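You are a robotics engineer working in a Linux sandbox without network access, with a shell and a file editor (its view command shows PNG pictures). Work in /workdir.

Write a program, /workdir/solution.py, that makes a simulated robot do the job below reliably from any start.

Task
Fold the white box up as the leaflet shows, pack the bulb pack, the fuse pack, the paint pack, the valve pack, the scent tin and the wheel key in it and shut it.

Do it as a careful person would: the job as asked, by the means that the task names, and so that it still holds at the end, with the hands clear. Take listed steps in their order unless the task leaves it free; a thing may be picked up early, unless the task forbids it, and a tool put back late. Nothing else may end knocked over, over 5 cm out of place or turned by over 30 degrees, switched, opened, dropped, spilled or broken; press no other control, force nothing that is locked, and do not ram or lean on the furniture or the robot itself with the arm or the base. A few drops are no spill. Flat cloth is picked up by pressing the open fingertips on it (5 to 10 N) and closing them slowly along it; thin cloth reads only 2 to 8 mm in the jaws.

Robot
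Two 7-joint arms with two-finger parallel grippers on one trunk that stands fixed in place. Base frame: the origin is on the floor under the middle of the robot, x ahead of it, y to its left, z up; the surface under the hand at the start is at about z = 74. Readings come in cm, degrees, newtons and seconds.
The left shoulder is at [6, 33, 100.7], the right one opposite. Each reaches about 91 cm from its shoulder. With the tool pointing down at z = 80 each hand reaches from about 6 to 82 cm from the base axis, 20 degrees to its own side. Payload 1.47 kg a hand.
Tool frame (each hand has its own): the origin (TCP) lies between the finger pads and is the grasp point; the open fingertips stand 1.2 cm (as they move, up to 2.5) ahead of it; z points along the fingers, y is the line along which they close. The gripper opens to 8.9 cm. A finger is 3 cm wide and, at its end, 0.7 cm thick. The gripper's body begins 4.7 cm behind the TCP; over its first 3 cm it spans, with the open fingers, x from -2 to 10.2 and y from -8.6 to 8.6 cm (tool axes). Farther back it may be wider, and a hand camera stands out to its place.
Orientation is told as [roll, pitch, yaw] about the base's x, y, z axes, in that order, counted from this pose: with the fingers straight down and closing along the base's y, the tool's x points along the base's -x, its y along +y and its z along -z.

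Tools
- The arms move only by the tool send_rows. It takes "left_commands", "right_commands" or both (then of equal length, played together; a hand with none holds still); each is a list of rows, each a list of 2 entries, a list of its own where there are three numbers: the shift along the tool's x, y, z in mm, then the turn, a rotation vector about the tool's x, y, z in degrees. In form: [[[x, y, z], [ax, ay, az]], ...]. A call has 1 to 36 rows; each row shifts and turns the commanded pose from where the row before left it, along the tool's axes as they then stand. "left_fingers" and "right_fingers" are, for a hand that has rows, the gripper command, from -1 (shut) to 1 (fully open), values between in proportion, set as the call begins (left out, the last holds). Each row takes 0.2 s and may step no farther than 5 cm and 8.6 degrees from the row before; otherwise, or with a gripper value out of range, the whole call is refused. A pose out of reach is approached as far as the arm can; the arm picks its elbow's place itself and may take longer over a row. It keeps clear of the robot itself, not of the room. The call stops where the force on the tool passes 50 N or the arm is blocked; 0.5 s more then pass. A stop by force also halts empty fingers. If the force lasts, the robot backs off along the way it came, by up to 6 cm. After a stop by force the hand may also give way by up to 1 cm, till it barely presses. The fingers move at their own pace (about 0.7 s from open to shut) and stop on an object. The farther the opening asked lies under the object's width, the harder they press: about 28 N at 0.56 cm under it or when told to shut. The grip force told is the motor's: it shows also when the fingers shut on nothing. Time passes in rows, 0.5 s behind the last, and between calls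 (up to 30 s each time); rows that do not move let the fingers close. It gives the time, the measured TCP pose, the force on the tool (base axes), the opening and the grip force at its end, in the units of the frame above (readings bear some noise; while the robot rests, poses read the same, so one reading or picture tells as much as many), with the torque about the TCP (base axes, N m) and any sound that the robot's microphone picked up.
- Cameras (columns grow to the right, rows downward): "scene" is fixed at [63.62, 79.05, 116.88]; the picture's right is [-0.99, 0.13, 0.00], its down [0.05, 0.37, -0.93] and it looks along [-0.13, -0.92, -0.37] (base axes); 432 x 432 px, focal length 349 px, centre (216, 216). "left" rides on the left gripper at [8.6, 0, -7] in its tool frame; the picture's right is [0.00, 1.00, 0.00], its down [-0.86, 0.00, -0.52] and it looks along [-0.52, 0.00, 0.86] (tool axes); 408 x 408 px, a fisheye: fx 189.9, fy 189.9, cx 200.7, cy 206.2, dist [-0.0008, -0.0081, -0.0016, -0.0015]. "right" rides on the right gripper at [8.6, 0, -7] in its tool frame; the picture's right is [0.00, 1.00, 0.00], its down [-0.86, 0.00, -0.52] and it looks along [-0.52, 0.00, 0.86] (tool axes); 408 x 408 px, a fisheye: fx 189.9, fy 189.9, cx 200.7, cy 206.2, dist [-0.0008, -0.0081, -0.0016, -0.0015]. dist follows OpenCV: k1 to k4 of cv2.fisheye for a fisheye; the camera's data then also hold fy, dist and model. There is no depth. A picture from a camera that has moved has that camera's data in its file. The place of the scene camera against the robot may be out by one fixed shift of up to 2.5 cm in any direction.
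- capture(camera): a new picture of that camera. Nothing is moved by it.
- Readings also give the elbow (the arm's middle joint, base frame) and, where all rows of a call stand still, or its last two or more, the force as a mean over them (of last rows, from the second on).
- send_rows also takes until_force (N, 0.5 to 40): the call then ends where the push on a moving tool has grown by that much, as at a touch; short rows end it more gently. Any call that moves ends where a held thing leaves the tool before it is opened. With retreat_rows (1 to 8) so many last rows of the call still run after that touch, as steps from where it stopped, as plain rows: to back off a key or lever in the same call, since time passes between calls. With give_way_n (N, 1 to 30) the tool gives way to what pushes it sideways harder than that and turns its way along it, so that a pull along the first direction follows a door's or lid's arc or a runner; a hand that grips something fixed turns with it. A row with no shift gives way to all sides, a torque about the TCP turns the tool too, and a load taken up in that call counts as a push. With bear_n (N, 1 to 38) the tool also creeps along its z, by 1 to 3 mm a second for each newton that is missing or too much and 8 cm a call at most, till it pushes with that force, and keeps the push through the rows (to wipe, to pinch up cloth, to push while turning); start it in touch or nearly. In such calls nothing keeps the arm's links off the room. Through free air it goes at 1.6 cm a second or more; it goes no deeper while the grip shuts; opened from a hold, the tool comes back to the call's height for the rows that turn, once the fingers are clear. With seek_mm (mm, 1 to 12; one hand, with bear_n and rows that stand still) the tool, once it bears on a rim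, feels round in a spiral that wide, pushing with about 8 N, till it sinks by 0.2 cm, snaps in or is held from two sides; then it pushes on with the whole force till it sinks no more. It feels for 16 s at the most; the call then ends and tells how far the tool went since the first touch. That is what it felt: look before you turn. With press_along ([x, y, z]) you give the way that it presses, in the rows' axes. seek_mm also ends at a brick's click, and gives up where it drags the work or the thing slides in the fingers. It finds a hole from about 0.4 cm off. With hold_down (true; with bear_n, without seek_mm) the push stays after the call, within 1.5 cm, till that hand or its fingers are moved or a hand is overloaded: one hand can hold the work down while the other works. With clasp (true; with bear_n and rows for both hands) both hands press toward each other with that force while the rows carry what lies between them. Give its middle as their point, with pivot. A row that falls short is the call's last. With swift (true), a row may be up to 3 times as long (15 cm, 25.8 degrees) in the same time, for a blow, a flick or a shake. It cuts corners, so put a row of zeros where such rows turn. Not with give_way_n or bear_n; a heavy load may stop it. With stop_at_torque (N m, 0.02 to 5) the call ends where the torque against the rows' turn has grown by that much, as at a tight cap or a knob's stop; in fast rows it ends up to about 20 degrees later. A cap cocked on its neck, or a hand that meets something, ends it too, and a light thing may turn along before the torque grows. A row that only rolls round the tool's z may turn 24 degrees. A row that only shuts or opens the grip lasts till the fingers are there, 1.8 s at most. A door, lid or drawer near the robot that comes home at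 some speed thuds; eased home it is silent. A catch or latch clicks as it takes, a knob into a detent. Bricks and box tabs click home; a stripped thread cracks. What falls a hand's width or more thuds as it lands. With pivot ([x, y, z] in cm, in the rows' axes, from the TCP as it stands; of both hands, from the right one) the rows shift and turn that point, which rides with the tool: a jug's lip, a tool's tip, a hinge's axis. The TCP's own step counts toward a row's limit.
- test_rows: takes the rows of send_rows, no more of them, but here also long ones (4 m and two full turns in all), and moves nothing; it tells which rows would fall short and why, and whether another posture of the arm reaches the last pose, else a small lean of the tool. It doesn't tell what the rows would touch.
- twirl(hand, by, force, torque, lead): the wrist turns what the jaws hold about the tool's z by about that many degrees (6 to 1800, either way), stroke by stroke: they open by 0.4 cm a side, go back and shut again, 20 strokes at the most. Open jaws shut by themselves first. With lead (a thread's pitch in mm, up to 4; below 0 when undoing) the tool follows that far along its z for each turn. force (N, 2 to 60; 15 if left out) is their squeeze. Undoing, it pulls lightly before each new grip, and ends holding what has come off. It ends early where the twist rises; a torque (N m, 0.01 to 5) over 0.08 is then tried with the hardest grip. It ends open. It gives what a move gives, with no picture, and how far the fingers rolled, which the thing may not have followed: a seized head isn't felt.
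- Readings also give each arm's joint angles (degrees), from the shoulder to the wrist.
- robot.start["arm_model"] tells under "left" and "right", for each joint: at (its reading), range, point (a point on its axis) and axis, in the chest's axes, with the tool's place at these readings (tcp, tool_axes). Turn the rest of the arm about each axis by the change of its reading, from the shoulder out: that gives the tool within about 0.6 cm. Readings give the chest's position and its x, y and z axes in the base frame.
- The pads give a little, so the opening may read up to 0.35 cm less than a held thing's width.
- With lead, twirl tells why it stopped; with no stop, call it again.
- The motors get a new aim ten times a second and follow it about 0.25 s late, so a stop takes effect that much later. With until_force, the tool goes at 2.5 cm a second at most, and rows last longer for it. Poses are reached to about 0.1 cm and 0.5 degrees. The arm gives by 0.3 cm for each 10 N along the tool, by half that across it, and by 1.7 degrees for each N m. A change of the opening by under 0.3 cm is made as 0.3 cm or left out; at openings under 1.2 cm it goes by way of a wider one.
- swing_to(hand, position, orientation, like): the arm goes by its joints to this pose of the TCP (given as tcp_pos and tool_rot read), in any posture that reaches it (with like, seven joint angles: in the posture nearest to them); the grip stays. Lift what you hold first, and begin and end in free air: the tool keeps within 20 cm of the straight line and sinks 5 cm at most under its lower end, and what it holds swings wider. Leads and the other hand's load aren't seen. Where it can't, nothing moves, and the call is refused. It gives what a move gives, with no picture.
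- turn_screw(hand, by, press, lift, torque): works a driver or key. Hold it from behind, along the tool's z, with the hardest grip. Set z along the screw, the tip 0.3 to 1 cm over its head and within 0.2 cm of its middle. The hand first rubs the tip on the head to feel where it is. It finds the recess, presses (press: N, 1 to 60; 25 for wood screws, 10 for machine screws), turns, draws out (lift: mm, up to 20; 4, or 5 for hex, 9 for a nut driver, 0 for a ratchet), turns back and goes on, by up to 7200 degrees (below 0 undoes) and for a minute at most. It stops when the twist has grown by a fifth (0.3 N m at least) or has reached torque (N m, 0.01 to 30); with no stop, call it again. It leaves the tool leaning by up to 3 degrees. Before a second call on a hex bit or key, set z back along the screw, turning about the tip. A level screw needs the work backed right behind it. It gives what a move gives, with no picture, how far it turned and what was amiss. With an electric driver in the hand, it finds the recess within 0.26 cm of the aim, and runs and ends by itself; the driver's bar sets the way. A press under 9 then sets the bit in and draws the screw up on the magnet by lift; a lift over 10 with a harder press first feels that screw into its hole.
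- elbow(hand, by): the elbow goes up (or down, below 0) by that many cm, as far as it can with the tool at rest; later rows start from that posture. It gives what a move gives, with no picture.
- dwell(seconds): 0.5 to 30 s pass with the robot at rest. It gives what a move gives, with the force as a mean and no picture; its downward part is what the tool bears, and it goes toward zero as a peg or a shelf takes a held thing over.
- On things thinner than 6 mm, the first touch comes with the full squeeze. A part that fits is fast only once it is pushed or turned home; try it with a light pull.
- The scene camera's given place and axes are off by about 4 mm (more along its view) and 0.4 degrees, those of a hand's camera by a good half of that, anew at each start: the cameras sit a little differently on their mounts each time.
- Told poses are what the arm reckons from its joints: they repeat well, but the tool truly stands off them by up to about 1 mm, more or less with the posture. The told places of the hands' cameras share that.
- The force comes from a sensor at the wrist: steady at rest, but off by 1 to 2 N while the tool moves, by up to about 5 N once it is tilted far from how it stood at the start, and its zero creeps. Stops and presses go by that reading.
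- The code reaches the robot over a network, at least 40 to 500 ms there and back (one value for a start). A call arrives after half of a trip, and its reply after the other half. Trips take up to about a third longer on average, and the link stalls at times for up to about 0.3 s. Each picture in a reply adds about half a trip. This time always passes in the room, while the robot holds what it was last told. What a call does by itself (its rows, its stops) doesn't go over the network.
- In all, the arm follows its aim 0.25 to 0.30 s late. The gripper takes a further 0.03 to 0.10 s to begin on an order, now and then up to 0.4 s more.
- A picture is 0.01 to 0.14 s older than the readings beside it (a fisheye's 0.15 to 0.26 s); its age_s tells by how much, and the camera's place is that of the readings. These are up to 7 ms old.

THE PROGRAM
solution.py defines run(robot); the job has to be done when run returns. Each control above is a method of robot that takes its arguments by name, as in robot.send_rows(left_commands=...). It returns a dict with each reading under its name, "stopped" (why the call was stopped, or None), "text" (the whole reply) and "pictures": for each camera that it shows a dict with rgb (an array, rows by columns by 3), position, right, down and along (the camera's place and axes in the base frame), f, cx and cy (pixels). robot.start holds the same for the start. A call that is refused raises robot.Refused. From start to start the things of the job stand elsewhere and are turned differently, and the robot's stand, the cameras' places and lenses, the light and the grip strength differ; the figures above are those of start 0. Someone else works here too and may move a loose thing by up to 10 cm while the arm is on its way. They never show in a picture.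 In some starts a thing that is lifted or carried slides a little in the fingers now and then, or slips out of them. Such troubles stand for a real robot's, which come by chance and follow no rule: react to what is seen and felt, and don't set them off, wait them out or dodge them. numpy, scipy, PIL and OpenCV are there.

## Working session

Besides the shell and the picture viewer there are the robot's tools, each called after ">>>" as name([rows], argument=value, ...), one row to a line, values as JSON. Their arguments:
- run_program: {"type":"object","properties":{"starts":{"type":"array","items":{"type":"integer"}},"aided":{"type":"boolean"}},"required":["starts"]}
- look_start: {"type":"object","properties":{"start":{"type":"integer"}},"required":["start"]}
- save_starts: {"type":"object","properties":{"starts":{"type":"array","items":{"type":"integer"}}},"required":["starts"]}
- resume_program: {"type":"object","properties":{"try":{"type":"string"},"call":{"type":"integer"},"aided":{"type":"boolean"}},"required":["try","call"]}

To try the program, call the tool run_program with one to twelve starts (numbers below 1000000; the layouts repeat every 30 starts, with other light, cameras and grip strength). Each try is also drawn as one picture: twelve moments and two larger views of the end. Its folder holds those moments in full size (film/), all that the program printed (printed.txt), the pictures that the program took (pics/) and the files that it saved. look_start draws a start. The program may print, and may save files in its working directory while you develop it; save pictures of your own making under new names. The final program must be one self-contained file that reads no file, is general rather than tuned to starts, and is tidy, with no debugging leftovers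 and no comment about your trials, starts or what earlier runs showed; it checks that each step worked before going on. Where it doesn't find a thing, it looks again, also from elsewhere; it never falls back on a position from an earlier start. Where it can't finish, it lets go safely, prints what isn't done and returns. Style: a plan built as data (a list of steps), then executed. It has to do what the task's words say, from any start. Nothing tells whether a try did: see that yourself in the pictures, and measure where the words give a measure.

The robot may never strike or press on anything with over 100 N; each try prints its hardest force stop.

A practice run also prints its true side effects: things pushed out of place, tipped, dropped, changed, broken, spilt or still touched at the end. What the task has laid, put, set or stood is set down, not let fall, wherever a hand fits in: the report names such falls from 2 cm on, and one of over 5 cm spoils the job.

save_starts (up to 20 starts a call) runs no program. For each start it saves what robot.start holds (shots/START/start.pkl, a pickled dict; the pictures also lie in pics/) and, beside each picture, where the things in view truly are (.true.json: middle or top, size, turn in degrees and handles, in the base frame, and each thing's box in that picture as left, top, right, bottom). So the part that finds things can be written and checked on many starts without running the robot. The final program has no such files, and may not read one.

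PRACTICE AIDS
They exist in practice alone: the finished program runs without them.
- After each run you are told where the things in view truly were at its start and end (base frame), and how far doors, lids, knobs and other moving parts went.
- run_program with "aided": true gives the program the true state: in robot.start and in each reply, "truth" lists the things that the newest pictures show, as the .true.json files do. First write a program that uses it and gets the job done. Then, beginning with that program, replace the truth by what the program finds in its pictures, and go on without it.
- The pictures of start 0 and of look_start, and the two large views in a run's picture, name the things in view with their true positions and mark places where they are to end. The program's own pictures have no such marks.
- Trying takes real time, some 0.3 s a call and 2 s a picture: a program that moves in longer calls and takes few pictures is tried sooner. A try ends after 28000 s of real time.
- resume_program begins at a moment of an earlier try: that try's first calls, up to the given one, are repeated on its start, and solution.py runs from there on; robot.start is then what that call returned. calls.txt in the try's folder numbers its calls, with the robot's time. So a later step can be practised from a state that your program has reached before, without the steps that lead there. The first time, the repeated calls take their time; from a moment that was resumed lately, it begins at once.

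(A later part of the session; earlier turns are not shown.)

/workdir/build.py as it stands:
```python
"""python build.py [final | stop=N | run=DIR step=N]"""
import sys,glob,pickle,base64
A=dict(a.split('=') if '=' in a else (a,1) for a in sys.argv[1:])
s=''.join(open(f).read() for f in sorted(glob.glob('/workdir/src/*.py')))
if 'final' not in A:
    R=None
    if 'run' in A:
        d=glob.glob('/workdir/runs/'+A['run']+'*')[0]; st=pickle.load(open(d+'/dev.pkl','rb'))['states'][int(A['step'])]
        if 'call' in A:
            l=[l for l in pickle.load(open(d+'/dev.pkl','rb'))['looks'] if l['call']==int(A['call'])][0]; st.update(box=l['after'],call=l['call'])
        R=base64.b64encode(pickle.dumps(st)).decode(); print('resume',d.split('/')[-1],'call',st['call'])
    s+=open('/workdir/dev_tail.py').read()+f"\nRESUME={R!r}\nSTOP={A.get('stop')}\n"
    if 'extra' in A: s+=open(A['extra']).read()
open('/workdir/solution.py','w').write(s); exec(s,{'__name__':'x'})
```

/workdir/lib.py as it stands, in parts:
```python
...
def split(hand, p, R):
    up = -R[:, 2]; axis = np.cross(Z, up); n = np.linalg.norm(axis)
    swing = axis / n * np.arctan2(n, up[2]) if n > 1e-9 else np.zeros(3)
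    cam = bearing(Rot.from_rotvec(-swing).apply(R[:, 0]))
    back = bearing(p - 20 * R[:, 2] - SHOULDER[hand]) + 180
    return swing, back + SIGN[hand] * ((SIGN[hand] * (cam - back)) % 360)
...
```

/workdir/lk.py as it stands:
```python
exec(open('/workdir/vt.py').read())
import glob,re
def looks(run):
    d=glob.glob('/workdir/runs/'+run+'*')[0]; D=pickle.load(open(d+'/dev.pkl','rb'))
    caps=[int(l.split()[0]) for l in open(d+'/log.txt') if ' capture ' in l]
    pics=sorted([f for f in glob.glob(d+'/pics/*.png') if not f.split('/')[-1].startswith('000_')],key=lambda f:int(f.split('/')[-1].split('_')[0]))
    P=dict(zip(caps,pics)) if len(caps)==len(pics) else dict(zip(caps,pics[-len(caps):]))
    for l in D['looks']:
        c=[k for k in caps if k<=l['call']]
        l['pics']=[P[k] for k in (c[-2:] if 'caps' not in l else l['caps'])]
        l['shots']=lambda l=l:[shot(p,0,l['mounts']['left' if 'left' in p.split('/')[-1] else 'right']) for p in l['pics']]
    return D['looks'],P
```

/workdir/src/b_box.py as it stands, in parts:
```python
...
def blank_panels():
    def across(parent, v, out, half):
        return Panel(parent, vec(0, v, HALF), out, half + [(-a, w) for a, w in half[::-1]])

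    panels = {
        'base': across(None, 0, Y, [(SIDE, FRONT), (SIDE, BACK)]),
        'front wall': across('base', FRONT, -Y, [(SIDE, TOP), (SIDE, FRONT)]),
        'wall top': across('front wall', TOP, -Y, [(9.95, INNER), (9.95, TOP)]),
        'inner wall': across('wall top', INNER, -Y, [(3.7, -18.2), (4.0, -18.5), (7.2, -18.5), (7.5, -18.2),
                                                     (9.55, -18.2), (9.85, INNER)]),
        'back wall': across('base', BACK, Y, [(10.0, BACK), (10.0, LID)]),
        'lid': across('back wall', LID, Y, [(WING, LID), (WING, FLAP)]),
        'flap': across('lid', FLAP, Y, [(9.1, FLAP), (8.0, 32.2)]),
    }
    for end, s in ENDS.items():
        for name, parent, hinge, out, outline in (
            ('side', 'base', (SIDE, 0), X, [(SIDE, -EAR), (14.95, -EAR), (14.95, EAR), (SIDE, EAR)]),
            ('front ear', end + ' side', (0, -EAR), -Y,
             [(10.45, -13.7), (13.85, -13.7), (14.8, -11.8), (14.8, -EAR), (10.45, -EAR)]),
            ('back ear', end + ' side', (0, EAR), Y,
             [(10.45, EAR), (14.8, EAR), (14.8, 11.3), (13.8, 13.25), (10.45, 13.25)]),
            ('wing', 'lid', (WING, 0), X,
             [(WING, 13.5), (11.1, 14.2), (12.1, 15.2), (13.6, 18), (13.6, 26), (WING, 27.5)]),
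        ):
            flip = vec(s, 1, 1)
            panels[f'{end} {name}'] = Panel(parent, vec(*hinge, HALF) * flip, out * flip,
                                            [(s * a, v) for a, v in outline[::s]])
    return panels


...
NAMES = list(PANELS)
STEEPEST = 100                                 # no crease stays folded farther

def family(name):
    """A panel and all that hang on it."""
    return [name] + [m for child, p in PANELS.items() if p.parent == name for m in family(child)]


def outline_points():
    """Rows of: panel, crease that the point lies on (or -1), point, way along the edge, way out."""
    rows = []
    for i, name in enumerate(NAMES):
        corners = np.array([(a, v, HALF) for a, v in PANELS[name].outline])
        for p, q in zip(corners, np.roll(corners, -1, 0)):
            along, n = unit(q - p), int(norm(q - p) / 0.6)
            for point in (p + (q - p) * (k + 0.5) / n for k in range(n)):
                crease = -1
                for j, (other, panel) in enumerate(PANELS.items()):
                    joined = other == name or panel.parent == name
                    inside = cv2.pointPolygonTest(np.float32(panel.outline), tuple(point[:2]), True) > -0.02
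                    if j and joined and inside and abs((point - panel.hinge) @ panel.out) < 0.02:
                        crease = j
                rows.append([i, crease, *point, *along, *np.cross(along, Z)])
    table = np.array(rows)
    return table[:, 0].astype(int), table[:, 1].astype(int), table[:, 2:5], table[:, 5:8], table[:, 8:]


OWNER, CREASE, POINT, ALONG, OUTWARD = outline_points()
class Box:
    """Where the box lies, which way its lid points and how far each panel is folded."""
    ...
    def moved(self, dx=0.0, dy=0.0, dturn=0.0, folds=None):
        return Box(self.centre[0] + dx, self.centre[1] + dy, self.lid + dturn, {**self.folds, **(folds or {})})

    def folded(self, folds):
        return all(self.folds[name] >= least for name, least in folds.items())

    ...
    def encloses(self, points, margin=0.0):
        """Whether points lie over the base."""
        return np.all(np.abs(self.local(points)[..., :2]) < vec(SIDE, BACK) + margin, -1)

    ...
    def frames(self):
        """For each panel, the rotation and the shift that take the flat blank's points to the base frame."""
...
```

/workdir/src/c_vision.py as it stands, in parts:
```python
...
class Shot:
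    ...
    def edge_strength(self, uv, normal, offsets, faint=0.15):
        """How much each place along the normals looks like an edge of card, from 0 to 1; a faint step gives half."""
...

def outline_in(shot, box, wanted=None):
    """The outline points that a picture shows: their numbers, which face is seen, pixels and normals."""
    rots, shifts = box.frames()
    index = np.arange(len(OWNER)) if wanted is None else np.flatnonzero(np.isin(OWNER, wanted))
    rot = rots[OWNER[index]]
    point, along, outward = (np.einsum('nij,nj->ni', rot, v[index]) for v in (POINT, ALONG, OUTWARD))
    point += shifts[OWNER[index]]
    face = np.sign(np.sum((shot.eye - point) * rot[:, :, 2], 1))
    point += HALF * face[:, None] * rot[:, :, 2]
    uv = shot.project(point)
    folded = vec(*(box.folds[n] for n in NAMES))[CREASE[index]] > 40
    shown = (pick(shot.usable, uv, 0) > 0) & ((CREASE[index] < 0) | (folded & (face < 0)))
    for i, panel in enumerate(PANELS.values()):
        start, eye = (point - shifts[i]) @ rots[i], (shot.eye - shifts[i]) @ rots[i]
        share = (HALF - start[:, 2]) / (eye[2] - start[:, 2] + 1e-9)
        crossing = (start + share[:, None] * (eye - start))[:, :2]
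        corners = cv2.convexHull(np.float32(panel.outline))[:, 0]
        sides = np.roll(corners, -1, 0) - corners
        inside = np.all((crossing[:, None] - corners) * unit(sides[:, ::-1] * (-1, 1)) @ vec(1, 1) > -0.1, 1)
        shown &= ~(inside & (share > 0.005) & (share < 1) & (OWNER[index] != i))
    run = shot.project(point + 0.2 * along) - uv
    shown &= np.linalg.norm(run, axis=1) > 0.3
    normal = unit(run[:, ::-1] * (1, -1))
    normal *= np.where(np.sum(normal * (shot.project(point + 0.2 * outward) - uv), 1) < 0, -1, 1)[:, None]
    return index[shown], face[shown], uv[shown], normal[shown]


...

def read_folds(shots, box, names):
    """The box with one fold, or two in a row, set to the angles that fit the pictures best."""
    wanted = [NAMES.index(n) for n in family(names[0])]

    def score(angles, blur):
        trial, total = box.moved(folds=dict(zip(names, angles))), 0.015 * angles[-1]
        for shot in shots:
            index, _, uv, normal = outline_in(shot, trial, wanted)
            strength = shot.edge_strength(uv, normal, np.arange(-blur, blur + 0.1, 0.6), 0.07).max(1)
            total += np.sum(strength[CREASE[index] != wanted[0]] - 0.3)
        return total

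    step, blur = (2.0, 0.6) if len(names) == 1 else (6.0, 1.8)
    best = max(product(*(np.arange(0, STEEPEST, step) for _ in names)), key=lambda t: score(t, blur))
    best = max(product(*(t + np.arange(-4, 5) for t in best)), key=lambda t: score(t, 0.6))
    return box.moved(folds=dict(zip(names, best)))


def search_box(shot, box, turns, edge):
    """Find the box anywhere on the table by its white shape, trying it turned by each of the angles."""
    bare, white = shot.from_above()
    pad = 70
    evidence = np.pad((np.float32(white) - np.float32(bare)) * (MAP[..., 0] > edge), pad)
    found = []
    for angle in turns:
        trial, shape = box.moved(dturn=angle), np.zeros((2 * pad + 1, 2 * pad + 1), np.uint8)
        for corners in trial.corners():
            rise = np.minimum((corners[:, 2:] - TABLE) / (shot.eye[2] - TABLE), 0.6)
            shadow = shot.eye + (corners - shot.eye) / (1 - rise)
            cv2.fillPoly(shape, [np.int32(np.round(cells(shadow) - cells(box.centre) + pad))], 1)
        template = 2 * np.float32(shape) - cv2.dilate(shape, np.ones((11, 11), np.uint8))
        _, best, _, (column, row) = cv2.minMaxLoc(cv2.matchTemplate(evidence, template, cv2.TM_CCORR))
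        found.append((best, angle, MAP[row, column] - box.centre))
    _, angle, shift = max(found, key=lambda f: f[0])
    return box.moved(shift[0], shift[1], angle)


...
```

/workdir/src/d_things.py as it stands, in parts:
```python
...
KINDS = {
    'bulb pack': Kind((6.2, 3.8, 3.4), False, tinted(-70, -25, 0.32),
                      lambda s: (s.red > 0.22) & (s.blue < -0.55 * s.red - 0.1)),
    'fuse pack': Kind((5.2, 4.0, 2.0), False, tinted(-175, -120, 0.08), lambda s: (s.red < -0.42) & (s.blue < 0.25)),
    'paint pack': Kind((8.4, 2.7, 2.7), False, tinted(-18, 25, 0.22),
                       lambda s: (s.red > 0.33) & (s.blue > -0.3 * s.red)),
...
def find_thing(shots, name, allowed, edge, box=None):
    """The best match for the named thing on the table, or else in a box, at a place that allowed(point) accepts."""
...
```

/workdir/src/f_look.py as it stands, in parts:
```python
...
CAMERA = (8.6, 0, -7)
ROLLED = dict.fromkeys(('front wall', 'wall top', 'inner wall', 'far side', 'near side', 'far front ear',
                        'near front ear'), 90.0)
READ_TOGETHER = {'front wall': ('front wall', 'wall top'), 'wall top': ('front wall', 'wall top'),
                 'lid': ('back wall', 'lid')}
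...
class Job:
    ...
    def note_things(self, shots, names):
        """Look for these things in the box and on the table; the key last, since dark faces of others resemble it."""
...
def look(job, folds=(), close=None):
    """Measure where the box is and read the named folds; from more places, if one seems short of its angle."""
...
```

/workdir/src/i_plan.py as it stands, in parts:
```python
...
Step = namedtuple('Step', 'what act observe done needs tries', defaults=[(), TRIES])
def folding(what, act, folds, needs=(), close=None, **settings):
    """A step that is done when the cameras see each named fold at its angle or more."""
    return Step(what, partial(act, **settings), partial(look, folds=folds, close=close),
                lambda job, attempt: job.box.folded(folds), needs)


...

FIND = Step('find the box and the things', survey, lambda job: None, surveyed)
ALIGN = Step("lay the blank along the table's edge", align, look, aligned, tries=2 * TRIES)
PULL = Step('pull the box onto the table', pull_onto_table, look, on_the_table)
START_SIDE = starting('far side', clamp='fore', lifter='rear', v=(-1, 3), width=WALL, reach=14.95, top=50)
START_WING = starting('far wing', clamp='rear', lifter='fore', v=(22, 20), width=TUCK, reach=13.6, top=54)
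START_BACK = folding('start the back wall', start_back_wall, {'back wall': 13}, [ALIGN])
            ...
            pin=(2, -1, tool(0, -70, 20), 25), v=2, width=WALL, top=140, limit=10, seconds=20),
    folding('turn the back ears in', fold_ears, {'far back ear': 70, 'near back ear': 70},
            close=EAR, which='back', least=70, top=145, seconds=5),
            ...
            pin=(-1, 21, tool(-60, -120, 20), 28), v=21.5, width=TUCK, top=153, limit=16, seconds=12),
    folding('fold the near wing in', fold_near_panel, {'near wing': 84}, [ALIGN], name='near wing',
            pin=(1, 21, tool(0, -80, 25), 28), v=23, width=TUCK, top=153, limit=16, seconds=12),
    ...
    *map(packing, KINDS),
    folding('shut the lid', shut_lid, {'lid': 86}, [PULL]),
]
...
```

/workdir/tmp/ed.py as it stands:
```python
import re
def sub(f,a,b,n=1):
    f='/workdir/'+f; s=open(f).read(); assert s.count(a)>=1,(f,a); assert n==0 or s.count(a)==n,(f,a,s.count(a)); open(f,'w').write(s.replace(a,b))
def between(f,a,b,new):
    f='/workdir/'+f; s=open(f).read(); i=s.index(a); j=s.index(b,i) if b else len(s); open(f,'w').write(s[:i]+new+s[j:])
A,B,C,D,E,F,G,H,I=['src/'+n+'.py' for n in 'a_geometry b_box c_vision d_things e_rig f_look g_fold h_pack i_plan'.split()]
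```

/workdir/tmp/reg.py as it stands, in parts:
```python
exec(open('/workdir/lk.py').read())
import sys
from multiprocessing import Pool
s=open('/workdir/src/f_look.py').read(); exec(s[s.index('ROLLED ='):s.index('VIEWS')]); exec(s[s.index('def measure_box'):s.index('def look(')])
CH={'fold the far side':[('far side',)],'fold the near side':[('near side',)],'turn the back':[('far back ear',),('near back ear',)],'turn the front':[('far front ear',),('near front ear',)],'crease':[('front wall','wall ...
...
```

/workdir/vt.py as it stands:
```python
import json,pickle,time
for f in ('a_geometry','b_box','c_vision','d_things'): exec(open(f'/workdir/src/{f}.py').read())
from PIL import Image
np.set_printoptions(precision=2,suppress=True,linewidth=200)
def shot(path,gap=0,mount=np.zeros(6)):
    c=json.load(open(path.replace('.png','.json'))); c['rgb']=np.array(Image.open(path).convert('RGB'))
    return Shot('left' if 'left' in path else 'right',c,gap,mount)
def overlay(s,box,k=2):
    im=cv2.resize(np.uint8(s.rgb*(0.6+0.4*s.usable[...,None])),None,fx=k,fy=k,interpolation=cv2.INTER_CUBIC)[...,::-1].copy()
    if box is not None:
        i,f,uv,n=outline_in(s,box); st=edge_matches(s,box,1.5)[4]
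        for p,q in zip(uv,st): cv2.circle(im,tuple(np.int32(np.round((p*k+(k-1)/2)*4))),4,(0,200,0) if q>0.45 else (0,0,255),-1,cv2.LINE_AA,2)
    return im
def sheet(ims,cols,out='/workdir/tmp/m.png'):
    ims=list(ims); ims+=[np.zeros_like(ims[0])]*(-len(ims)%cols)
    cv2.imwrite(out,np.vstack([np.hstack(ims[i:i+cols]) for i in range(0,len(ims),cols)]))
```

```bash
cd /workdir; cat > tmp/t21.py <<'EOF'
exec(open('/workdir/lk.py').read())
import sys
from multiprocessing import Pool
VAR=[(.15,.3),(.15,.25),(.1,.3),(.1,.35),(.1,.4),(.07,.3),(.07,.4),(.07,.45),(.07,.5),(.04,.55)]
# name(s), first step at which it is folded, steps to test, expected range
T=[(('far side',),3,(2,3),(70,100)),(('near side',),4,(3,4),(70,100)),(('far back ear',),5,(4,5),(70,100)),(('near back ear',),5,(4,5),(70,100)),(('far front ear',),6,(5,6),(62,100)),(('near front ear',),6,(5,6),(62,100)),
(('far wing',),11,(10,11),(84,100)),(('near wing',),12,(11,12),(80,100)),(('flap',),13,(12,13),(40,70)),(('back wall',),14,(13,14),(34,50)),(('front wall','wall top'),0,(6,7,8,9),None),(('back wall','lid'),0,(21,22),None)]
EXP={6:[(0,12),(0,20)],7:[(0,12),(42,70)],8:[(35,62),(35,70)],9:[(80,100),(0,100)],21:[(30,55),(0,20)],22:[(80,100),(86,100)]}
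def one(run):
    L,P=looks(run); out=[]
    for names,first,steps,rng in T:
      for step in steps:
        ls=[l for l in L if l['step']==step and not l['what'].startswith(('lay','start','pull'))] or [l for l in L if l['step']==step==2]
        if not ls: continue
        l=ls[-1]; S=l['shots'](); b=Box(*l['after'])
        if b.folds['near side']>100: b=b.moved(folds={'near side':l['truth'].get('near side',80)})
        if step==9: b=Box(*l['after'][:3],l['before'][3])
        wanted=[NAMES.index(n) for n in family(names[0])]
        st,blur=(2.,.6) if len(names)==1 else (6.,1.8)
        A=np.array(list(product(*[np.arange(0,100,st)]*len(names)))); sc=np.zeros((len(VAR),len(A)))
        for j,a in enumerate(A):
            for s in S:
                idx,_,uv,n=outline_in(s,b.moved(folds=dict(zip(names,a))),wanted)
                if len(idx):
                    e=s.edge_strength(uv,n,np.arange(-blur,blur+.1,.6),1).max(1)[CREASE[idx]!=wanted[0]]; raw=e/(1-e)
                    for i,(k,th) in enumerate(VAR): sc[i,j]+=np.sum(raw/(raw+k)-th)
        R=EXP[step] if rng is None else [rng if step>=first else (0,12)]
        good=np.all([(A[:,i]>=lo)&(A[:,i]<=hi) for i,(lo,hi) in enumerate(R)],0)
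        bad=np.any([(A[:,i]<lo-4)|(A[:,i]>hi+12) for i,(lo,hi) in enumerate(R)],0)
        out.append((run,names[-1],step,sc[:,good].max(1)-sc[:,bad].max(1)))
    return out
runs=[d.split('/')[-1] for a in sys.argv[1:] for d in sorted(glob.glob('/workdir/runs/'+a+'*'))]
with Pool(2) as p: R=sum(p.map(one,runs),[])
print(VAR)
for key in dict.fromkeys((r[1],r[2]) for r in R):
    M=np.array([r[3] for r in R if r[1:3]==key]); print(f'{key[0]:15}{key[1]:3}',len(M),'min',' '.join('%5.1f'%x for x in M.min(0)),' med %.1f'%np.median(M[:,0]))
EOF
time python tmp/t21.py 049 052
```

```text
[(0.15, 0.3), (0.15, 0.25), (0.1, 0.3), (0.1, 0.35), (0.1, 0.4), (0.07, 0.3), (0.07, 0.4), (0.07, 0.45), (0.07, 0.5), (0.04, 0.55)]
far side         2 12 min   5.5   5.6   5.4   5.3   5.1   5.2   4.9   4.7   4.6   3.8  med 6.9
far side         3 12 min  31.7  32.3  32.7  32.2  31.6  32.5  31.3  30.7  30.2  26.7  med 39.8
near side        3 12 min  13.2  13.2  14.3  14.3  14.3  14.3  14.3  14.3  14.3  13.1  med 14.4
near side        4 12 min  33.6  33.5  37.6  37.8  37.9  40.0  40.3  40.5  40.6  41.5  med 40.7
far back ear     4 12 min  11.1  11.1  11.8  11.8  11.8  11.7  11.7  11.7  11.7  10.8  med 11.8
far back ear     5 12 min   0.1   0.1   0.3   0.3   0.3   0.5   0.5   0.5   0.5   0.8  med 3.6
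near back ear    4 12 min   8.6   8.6  10.1  10.1  10.1  11.0  11.0  11.0  11.0  11.4  med 11.3
near back ear    5 12 min   2.0   2.0   3.2   3.2   3.2   3.9   3.9   3.9   3.9   4.2  med 4.1
far front ear    5 12 min   6.1   5.5   4.9   5.6   6.2   3.5   4.8   5.5   6.1   4.3  med 6.8
far front ear    6 9 min   2.4   2.9   3.6   3.1   2.5   4.3   3.2   2.6   2.1   2.5  med 4.1
near front ear   5 12 min   4.3   4.3   4.8   4.9   4.9   5.1   5.2   5.2   5.3   5.3  med 8.1
near front ear   6 9 min   2.5   2.7   3.4   3.2   3.1   4.1   3.8   3.7   3.5   4.3  med 6.8
wall top         6 9 min  12.1   8.7   8.6  11.9  15.3   4.0  11.5  14.8  18.2  14.5  med 20.5
wall top         7 9 min   3.8  -0.4  -2.7   2.1   3.9  -9.7  -0.0   3.9   3.9   2.8  med 5.2
wall top         8 9 min   9.1   5.8   4.5   7.8  10.1  -0.0   6.6   9.2   8.9   7.2  med 11.9
wall top         9 9 min  29.4  32.2  33.6  30.8  28.0  36.2  30.6  27.8  25.0  24.6  med 31.8
far wing        10 8 min  -0.5  -0.5  -0.5  -0.5  -0.4  -0.6  -0.5  -0.4  -0.4  -0.4  med 1.3
far wing        11 8 min -18.4 -18.4 -18.4 -18.4 -18.3 -17.8 -17.7 -17.6 -17.6 -15.4  med 12.5
near wing       11 8 min   3.8   3.8   3.5   3.5   3.5   3.1   3.1   3.1   3.1   2.2  med 6.0
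near wing       12 7 min  14.0  14.0  15.4  15.4  15.4  16.7  16.7  16.7  16.7  17.0  med 15.0
flap            12 7 min  12.5  12.6  12.6  12.5  12.4  12.4  12.2  12.1  12.0  11.0  med 14.4
flap            13 7 min  13.0  13.5  13.9  13.4  12.9  14.2  13.2  12.7  12.2  11.4  med 17.3
back wall       13 7 min  40.1  42.0  44.6  42.7  40.8  46.9  43.2  41.3  39.4  38.4  med 48.7
back wall       14 7 min  29.1  31.1  32.4  30.4  28.5  32.9  30.2  28.3  26.3  25.2  med 45.5
lid             21 6 min -35.9 -43.0 -48.3 -41.1 -34.0 -58.1 -43.8 -36.6 -29.5 -35.5  med -23.5
lid             22 6 min  51.9  51.9  51.6  51.6  51.5  49.4  49.3  49.3  49.1  42.5  med 55.3
real	0m44.253s
user	1m23.299s
sys	0m0.151s
```

```bash
cd /workdir; sed -e "s/idx,_,uv,n=outline_in(s,b.moved(folds=dict(zip(names,a))),wanted)/idx,_,uv,n=outline_in(s,b.moved(folds=dict(zip(names,a))))/" tmp/t21.py > tmp/t22.py; time python tmp/t22.py 049 052
```

```text
[(0.15, 0.3), (0.15, 0.25), (0.1, 0.3), (0.1, 0.35), (0.1, 0.4), (0.07, 0.3), (0.07, 0.4), (0.07, 0.45), (0.07, 0.5), (0.04, 0.55)]
far side         2 12 min   5.5   5.6   5.4   5.3   5.1   5.2   4.9   4.7   4.6   3.8  med 6.9
far side         3 12 min  31.7  32.2  32.6  32.2  31.7  32.3  31.2  30.7  30.2  26.8  med 40.2
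near side        3 12 min  13.2  13.2  14.3  14.3  14.3  14.3  14.3  14.3  14.3  13.1  med 14.4
near side        4 12 min  32.6  32.3  36.2  36.6  37.0  38.2  39.0  39.4  39.8  40.3  med 40.1
far back ear     4 12 min  10.3  10.8  11.3  11.0  10.6  11.7  11.0  10.6  10.3   9.9  med 11.5
far back ear     5 12 min   2.0   1.9   2.0   2.1   2.3   1.9   2.2   2.3   2.5   2.4  med 5.0
near back ear    4 12 min  10.3  10.5  12.6  12.4  11.9  14.1  13.8  13.2  12.7  13.9  med 13.3
near back ear    5 12 min   4.2   4.1   4.9   4.7   4.6   5.3   5.0   4.8   4.7   4.8  med 5.5
far front ear    5 12 min   5.7   5.2   4.7   5.2   5.7   3.5   4.5   5.0   5.5   4.0  med 6.8
far front ear    6 9 min   2.6   3.0   3.4   3.0   2.5   4.2   3.0   2.5   2.1   2.3  med 4.6
near front ear   5 12 min   6.0   6.6   7.7   7.2   6.7   8.9   7.9   7.4   6.9   7.7  med 10.3
near front ear   6 9 min   4.0   3.6   4.2   4.6   5.0   4.3   5.1   5.5   5.7   5.4  med 7.5
wall top         6 9 min  21.8  18.6  19.0  22.3  23.1  15.2  21.9  22.0  21.9  19.0  med 25.1
wall top         7 9 min   3.8   3.8   3.9   3.9   3.9  -1.1   3.9   3.9   3.9   3.3  med 5.2
wall top         8 9 min  11.3   8.7   8.4  10.9  11.5   5.3  10.4  10.7  10.8   8.9  med 14.8
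wall top         9 9 min  29.5  32.1  33.1  30.4  27.8  33.8  30.0  27.3  24.7  23.9  med 39.9
far wing        10 8 min  -0.5  -0.5  -0.5  -0.5  -0.4  -0.6  -0.5  -0.4  -0.4  -0.4  med 1.3
far wing        11 8 min -18.4 -18.4 -18.4 -18.4 -18.3 -17.8 -17.7 -17.6 -17.6 -15.4  med 12.5
near wing       11 8 min   3.8   3.8   3.5   3.5   3.5   3.1   3.1   3.1   3.1   2.2  med 6.0
near wing       12 7 min  14.0  14.0  15.4  15.4  15.4  16.7  16.7  16.7  16.7  17.0  med 15.0
flap            12 7 min  12.5  12.6  12.6  12.5  12.4  12.4  12.2  12.1  12.0  11.0  med 14.4
flap            13 7 min  13.0  13.5  13.9  13.4  12.9  14.2  13.2  12.7  12.2  11.4  med 17.3
back wall       13 7 min  61.2  62.3  66.6  65.5  64.4  69.1  66.9  65.8  59.1  62.9  med 64.9
back wall       14 7 min  31.8  33.1  36.4  35.1  33.8  39.3  36.7  35.4  34.1  31.6  med 46.7
lid             21 6 min  -1.7   0.3   1.5   0.2  -1.8   2.0  -0.2  -1.3  -2.4  -2.4  med 8.0
lid             22 6 min 137.3 134.4 140.8 143.7 140.1 139.3 144.6 137.8 127.1 121.7  med 146.2
real	1m33.467s
user	2m55.472s
sys	0m0.228s
```

```bash
cd /workdir; cat > tmp/t23.py <<'EOF'
exec(open('/workdir/lk.py').read())
import sys
from multiprocessing import Pool
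def one(run):
    L,P=looks(run); out=[]; ims=[]
    for step in (15,18,21,22):
        ls=[l for l in L if l['step']==step]
        if not ls: continue
        l=ls[-1]; S=l['shots'](); b=Box(*l['after']); names=('back wall','lid')
        A=np.array(list(product(*[np.arange(0,100,6)]*2))); sc=np.zeros(len(A))
        for j,a in enumerate(A):
            for s in S:
                idx,_,uv,n=outline_in(s,b.moved(folds=dict(zip(names,a))))
                sc[j]+=np.sum(s.edge_strength(uv,n,np.arange(-1.8,1.9,.6),.07).max(1)[CREASE[idx]!=NAMES.index('back wall')]-.45)
        shut=(A[:,0]>=78)&(A[:,1]>=84); o=np.argsort(-sc)[:3]
        out.append(f"{step}: "+' '.join(f"{A[i]}{sc[i]:.0f}" for i in o)+f" shut {sc[shut].max():.0f} |")
    return run+' '+' '.join(out)
runs=[d.split('/')[-1] for a in sys.argv[1:] for d in sorted(glob.glob('/workdir/runs/'+a+'*'))]
with Pool(2) as p:
    for r in p.map(one,runs): print(r)
L,P=looks('052_start30'); ls=[[l for l in L if l['step']==k][-1] for k in (21,22)]
sheet([overlay(s,Box(*l['after']),2)[:600] for l in ls for s in l['shots']()],2)
EOF
python tmp/t23.py 052
```

```text
052_start30 15: [36  6]164 [42  0]154 [ 6 42]143 shut 133 | 18: [36  6]183 [42  0]174 [90 90]166 shut 166 | 21: [36  6]191 [90 90]185 [42  0]180 shut 185 | 22: [84 96]233 [90 90]232 [90 96]223 shut 233 |
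052_start31 
052_start32 15: [42  0]192 [36  6]189 [90 90]175 shut 175 | 18: [42  0]192 [36  6]192 [90 90]188 shut 188 | 21: [96 84]199 [90 90]198 [42  0]198 shut 199 | 22: [90 90]261 [90 96]250 [84 96]247 shut 261 |
052_start33 15: [42  0]156 [36  6]155 [ 6 42]123 shut 122 | 18: [36  6]176 [42  0]166 [90 90]158 shut 158 | 21: [36  6]182 [42  0]173 [90 90]170 shut 170 | 22: [84 96]223 [90 90]221 [90 96]213 shut 223 |
052_start34 15: [36  6]162 [30 12]151 [42  0]137 shut 133 | 18: [36  6]181 [30 12]169 [90 90]160 shut 160 | 21: [36  6]186 [90 90]178 [30 12]170 shut 178 | 22: [84 96]231 [90 90]230 [90 96]218 shut 231 |
052_start35 15: [36  6]179 [42  0]178 [36 12]151 shut 146 | 18: [36  6]192 [42  0]185 [90 90]172 shut 172 | 21: [36  6]204 [42  0]194 [90 90]191 shut 191 | 22: [84 96]237 [90 90]232 [90 96]224 shut 237 |
052_start44 
052_start49 
```

View /workdir/tmp/m.png

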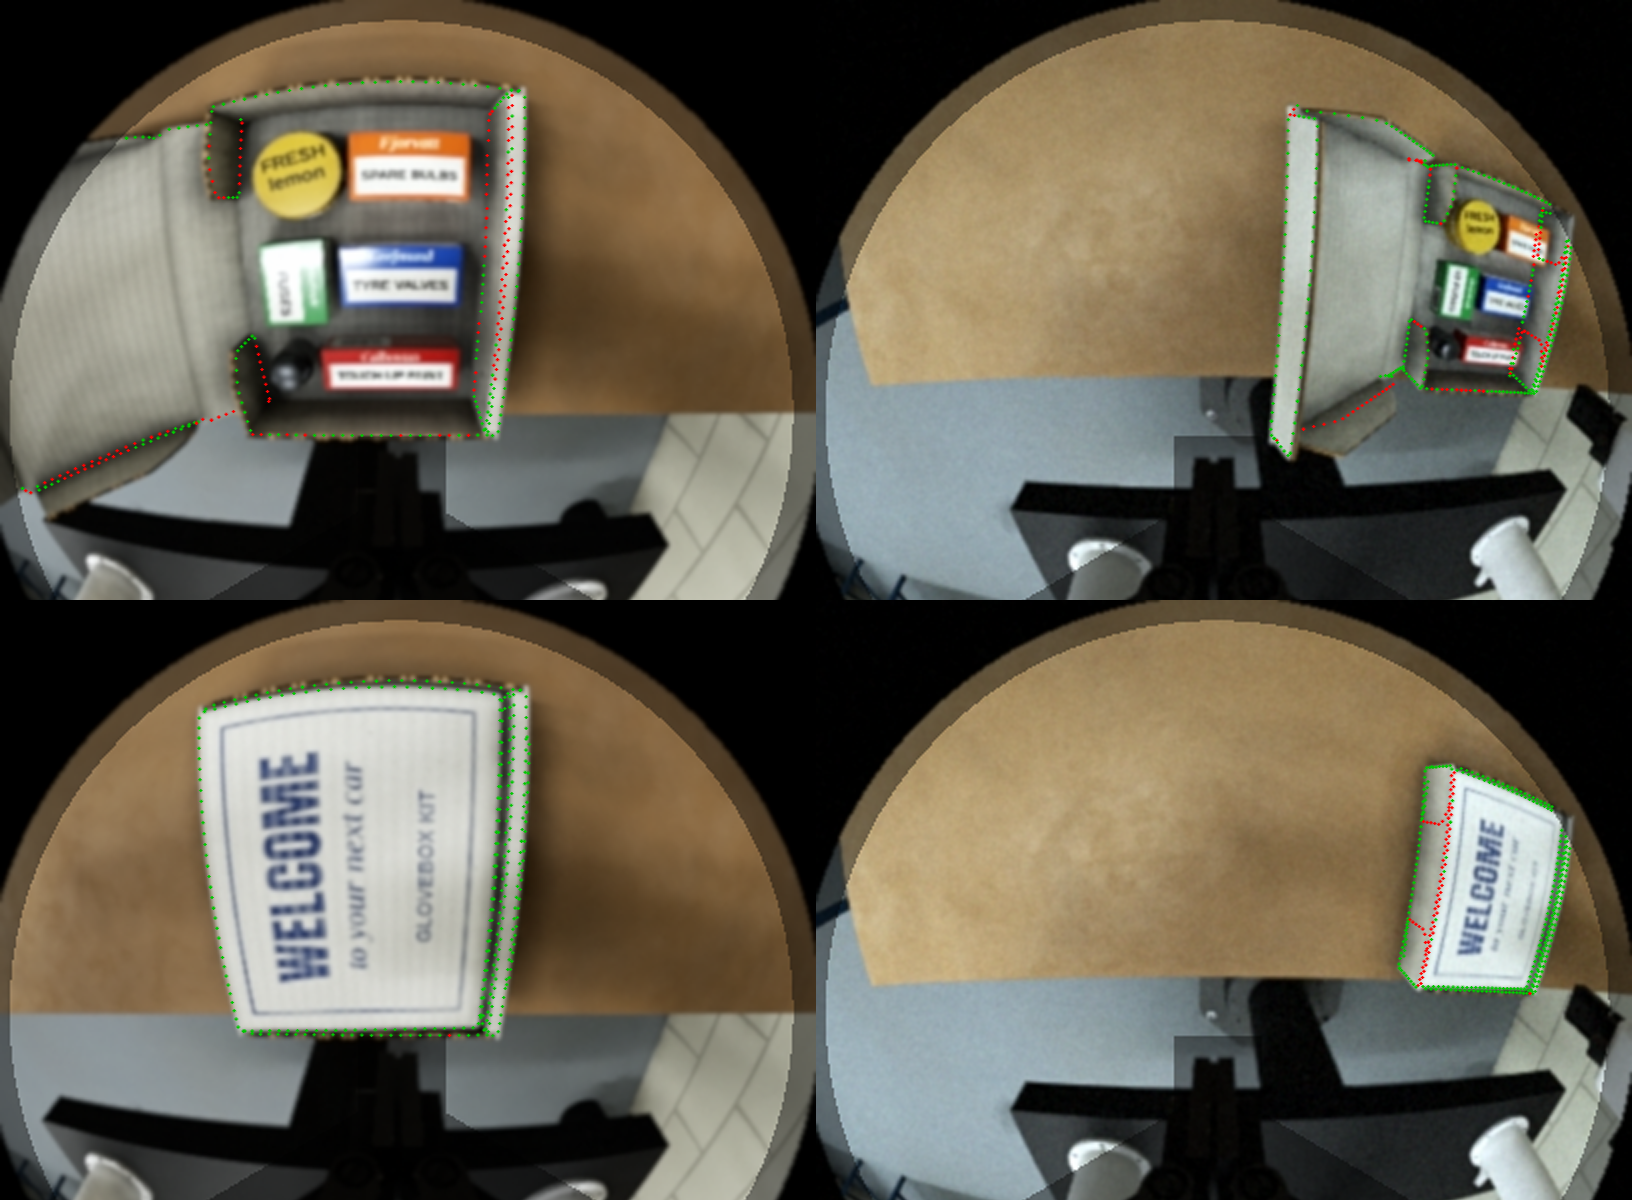

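```bash
cd /workdir; python - <<'EOF'
exec(open('tmp/ed.py').read())
between(C,"def read_folds","def search_box",'''def read_folds(shots, box, names, steepest=STEEPEST):
    """The box with one fold, or two in a row, set to the angles that fit the pictures best."""
    def score(angles, blur):
        trial, total = box.moved(folds=dict(zip(names, angles))), 0.0
        for shot in shots:
            index, _, uv, normal = outline_in(shot, trial)
            strength = shot.edge_strength(uv, normal, np.arange(-blur, blur + 0.1, 0.6), 0.07).max(1)
            total += np.sum(strength[CREASE[index] != NAMES.index(names[0])] - 0.45)
        return total

    step, blur = (2.0, 0.6) if len(names) == 1 else (6.0, 1.8)
    best = max(product(*(np.arange(0, steepest, step) for _ in names)), key=lambda t: score(t, blur))
    best = max(product(*(t + np.arange(-4, 5) for t in best)), key=lambda t: score(t, 0.6))
    return box.moved(folds=dict(zip(names, best)))


''')
between(C,"def outline_in","    face = np.sign",'''def outline_in(shot, box):
    """The outline points that a picture shows: their numbers, which face is seen, pixels and normals."""
    rots, shifts = box.frames()
    rot = rots[OWNER]
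    point, along, outward = (np.einsum('nij,nj->ni', rot, v) for v in (POINT, ALONG, OUTWARD))
    point += shifts[OWNER]
''')
sub(C,"NAMES))[CREASE[index]] > 40","NAMES))[CREASE] > 40")
sub(C,"((CREASE[index] < 0) |","((CREASE < 0) |")
sub(C,"(OWNER[index] != i))","(OWNER != i))")
sub(C,"return index[shown], face","return np.flatnonzero(shown), face")
between(B,"def family","def outline_points","")
sub(I,'''FIND = Step(''','''def look_at_lid(job):
    """From above, the open box has much the same edges as the shut one; but it shows what is in it."""
    shots = look(job, {'lid': SHUT})
    if len(job.note_things(shots, KINDS)) > 2:
        job.box = read_folds(shots, job.box, READ_TOGETHER['lid'], steepest=70)


SHUT = 86
FIND = Step(''')
sub(I,"    folding('shut the lid', shut_lid, {'lid': 86}, [PULL]),","    Step('shut the lid', shut_lid, look_at_lid, lambda job, attempt: job.box.folded({'lid': SHUT}), [PULL]),")
s=open('tmp/reg.py').read().replace("exec(s[s.index('def measure_box')","exec(s[s.index('def measure_box')")
EOF
python build.py; time python tmp/reg.py 052 049
cat > tmp/t24.py <<'EOF'
exec(open('/workdir/lk.py').read())
for run in ('052_start30','052_start32','052_start33','052_start34','052_start35','049_start28','049_start0','049_start21'):
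    L,P=looks(run); out=[]
    for step in (21,22):
        for l in [l for l in L if l['step']==step][-1:]:
            b=Box(*l['after']); S=[s for s in l['shots']() if b.encloses(s.eye,-1.5)]
            out.append([n[0] for n in KINDS if find_thing(S,n,lambda p:True,l['edge'],b)])
    print(run,out)
EOF
python tmp/t24.py
```

```text
052_start30 3:83 4:82/82 5:82,84 6:97/79,75/76 7:1/0,55/56 8:49/48,55/52 11:95 12:87 13:54 14:20/20 14:42 22:88,94/95
052_start31 3:82 4:83/83 5:80,79 5:81,79 5:80,80 5:80,79
052_start32 3:83 4:82/82 5:84,88 6:76/76,77/78 7:3/-0,53/55 8:43/42,52/52 11:92 12:86 13:57 14:20/20 14:42 22:88,94/95
052_start33 3:82 4:83/83 5:81,82 6:77/79,77/78 7:2/0,54/57 8:48/48,56/52 11:93 12:89 13:53 14:19 14:42 22:89,94/95
052_start34 3:83 4:82/82 5:80,78 6:75/77,78/79 7:1/0,55/56 8:43/43,45/52 11:91 12:88 13:53 14:20/20 14:41 22:88,94/94
052_start35 3:82 4:84/84 5:82,80 6:78/80,87/79 7:3/0,53/57 8:4/0,52/57 8:51/51,55/52 11:90 12:89 13:53 14:96 14:23/23 14:42 22:87,95/95
052_start44 3:81 4:83/83 5:86,84 5:86,87 5:86,88 5:86,87
052_start49 3:82 4:82/82 5:81,81 5:81,83 5:81,83 5:81,83
049_start0 3:84 4:84/83 5:81,80 6:76,87/78 7:0/-0,56/56 8:1/0,56/56 8:51/50,51/52
049_start14 3:82 4:82/81 5:84,88 6:77,76/77 7:3/-0,54/56 8:51/50,50/50 11:13 11:11 11:12 11:27
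049_start21 3:83 4:82/80 5:83,86 6:77,78/79 7:3/-0,53/56 8:44/44,52/51 11:89 12:91 13:56 14:20 14:42 22:88,92/94
049_start28 3:83 4:82/82 5:80,80 6:75,79/76 7:0/0,56/56 8:44/43,55/52 11:90 12:88 13:54 14:18 14:41
052_start30 [['b', 'f', 'p', 'v', 's', 'w'], ['v']]
052_start32 [['b', 'f', 'p', 'v', 's'], ['v']]
052_start33 [['b', 'f', 'p', 'v', 's'], ['v']]
052_start34 [['b', 'f', 'p', 'v', 's', 'w'], ['v']]
052_start35 [['b', 'f', 'p', 'v', 's', 'w'], ['v']]
049_start28 []
049_start0 []
049_start21 [['b', 'f', 'p', 'v', 's', 'w'], ['v']]
real	1m14.635s
user	2m27.498s
sys	0m0.511s
```

```bash
cd /workdir; python - <<'EOF'
exec(open('tmp/ed.py').read())
sub(B,'''    def folded(self, folds):
        return all(self.folds[name] >= least for''','''    def folded(self, folds, slack=0):
        return all(self.folds[name] >= least - slack for''')
sub(I,"lambda job, attempt: job.box.folded(folds), needs)","lambda job, attempt: job.box.folded(folds, slack=max(0, 2 * attempt - 2)), needs)")
EOF
python build.py
```

```text
(no output)
```

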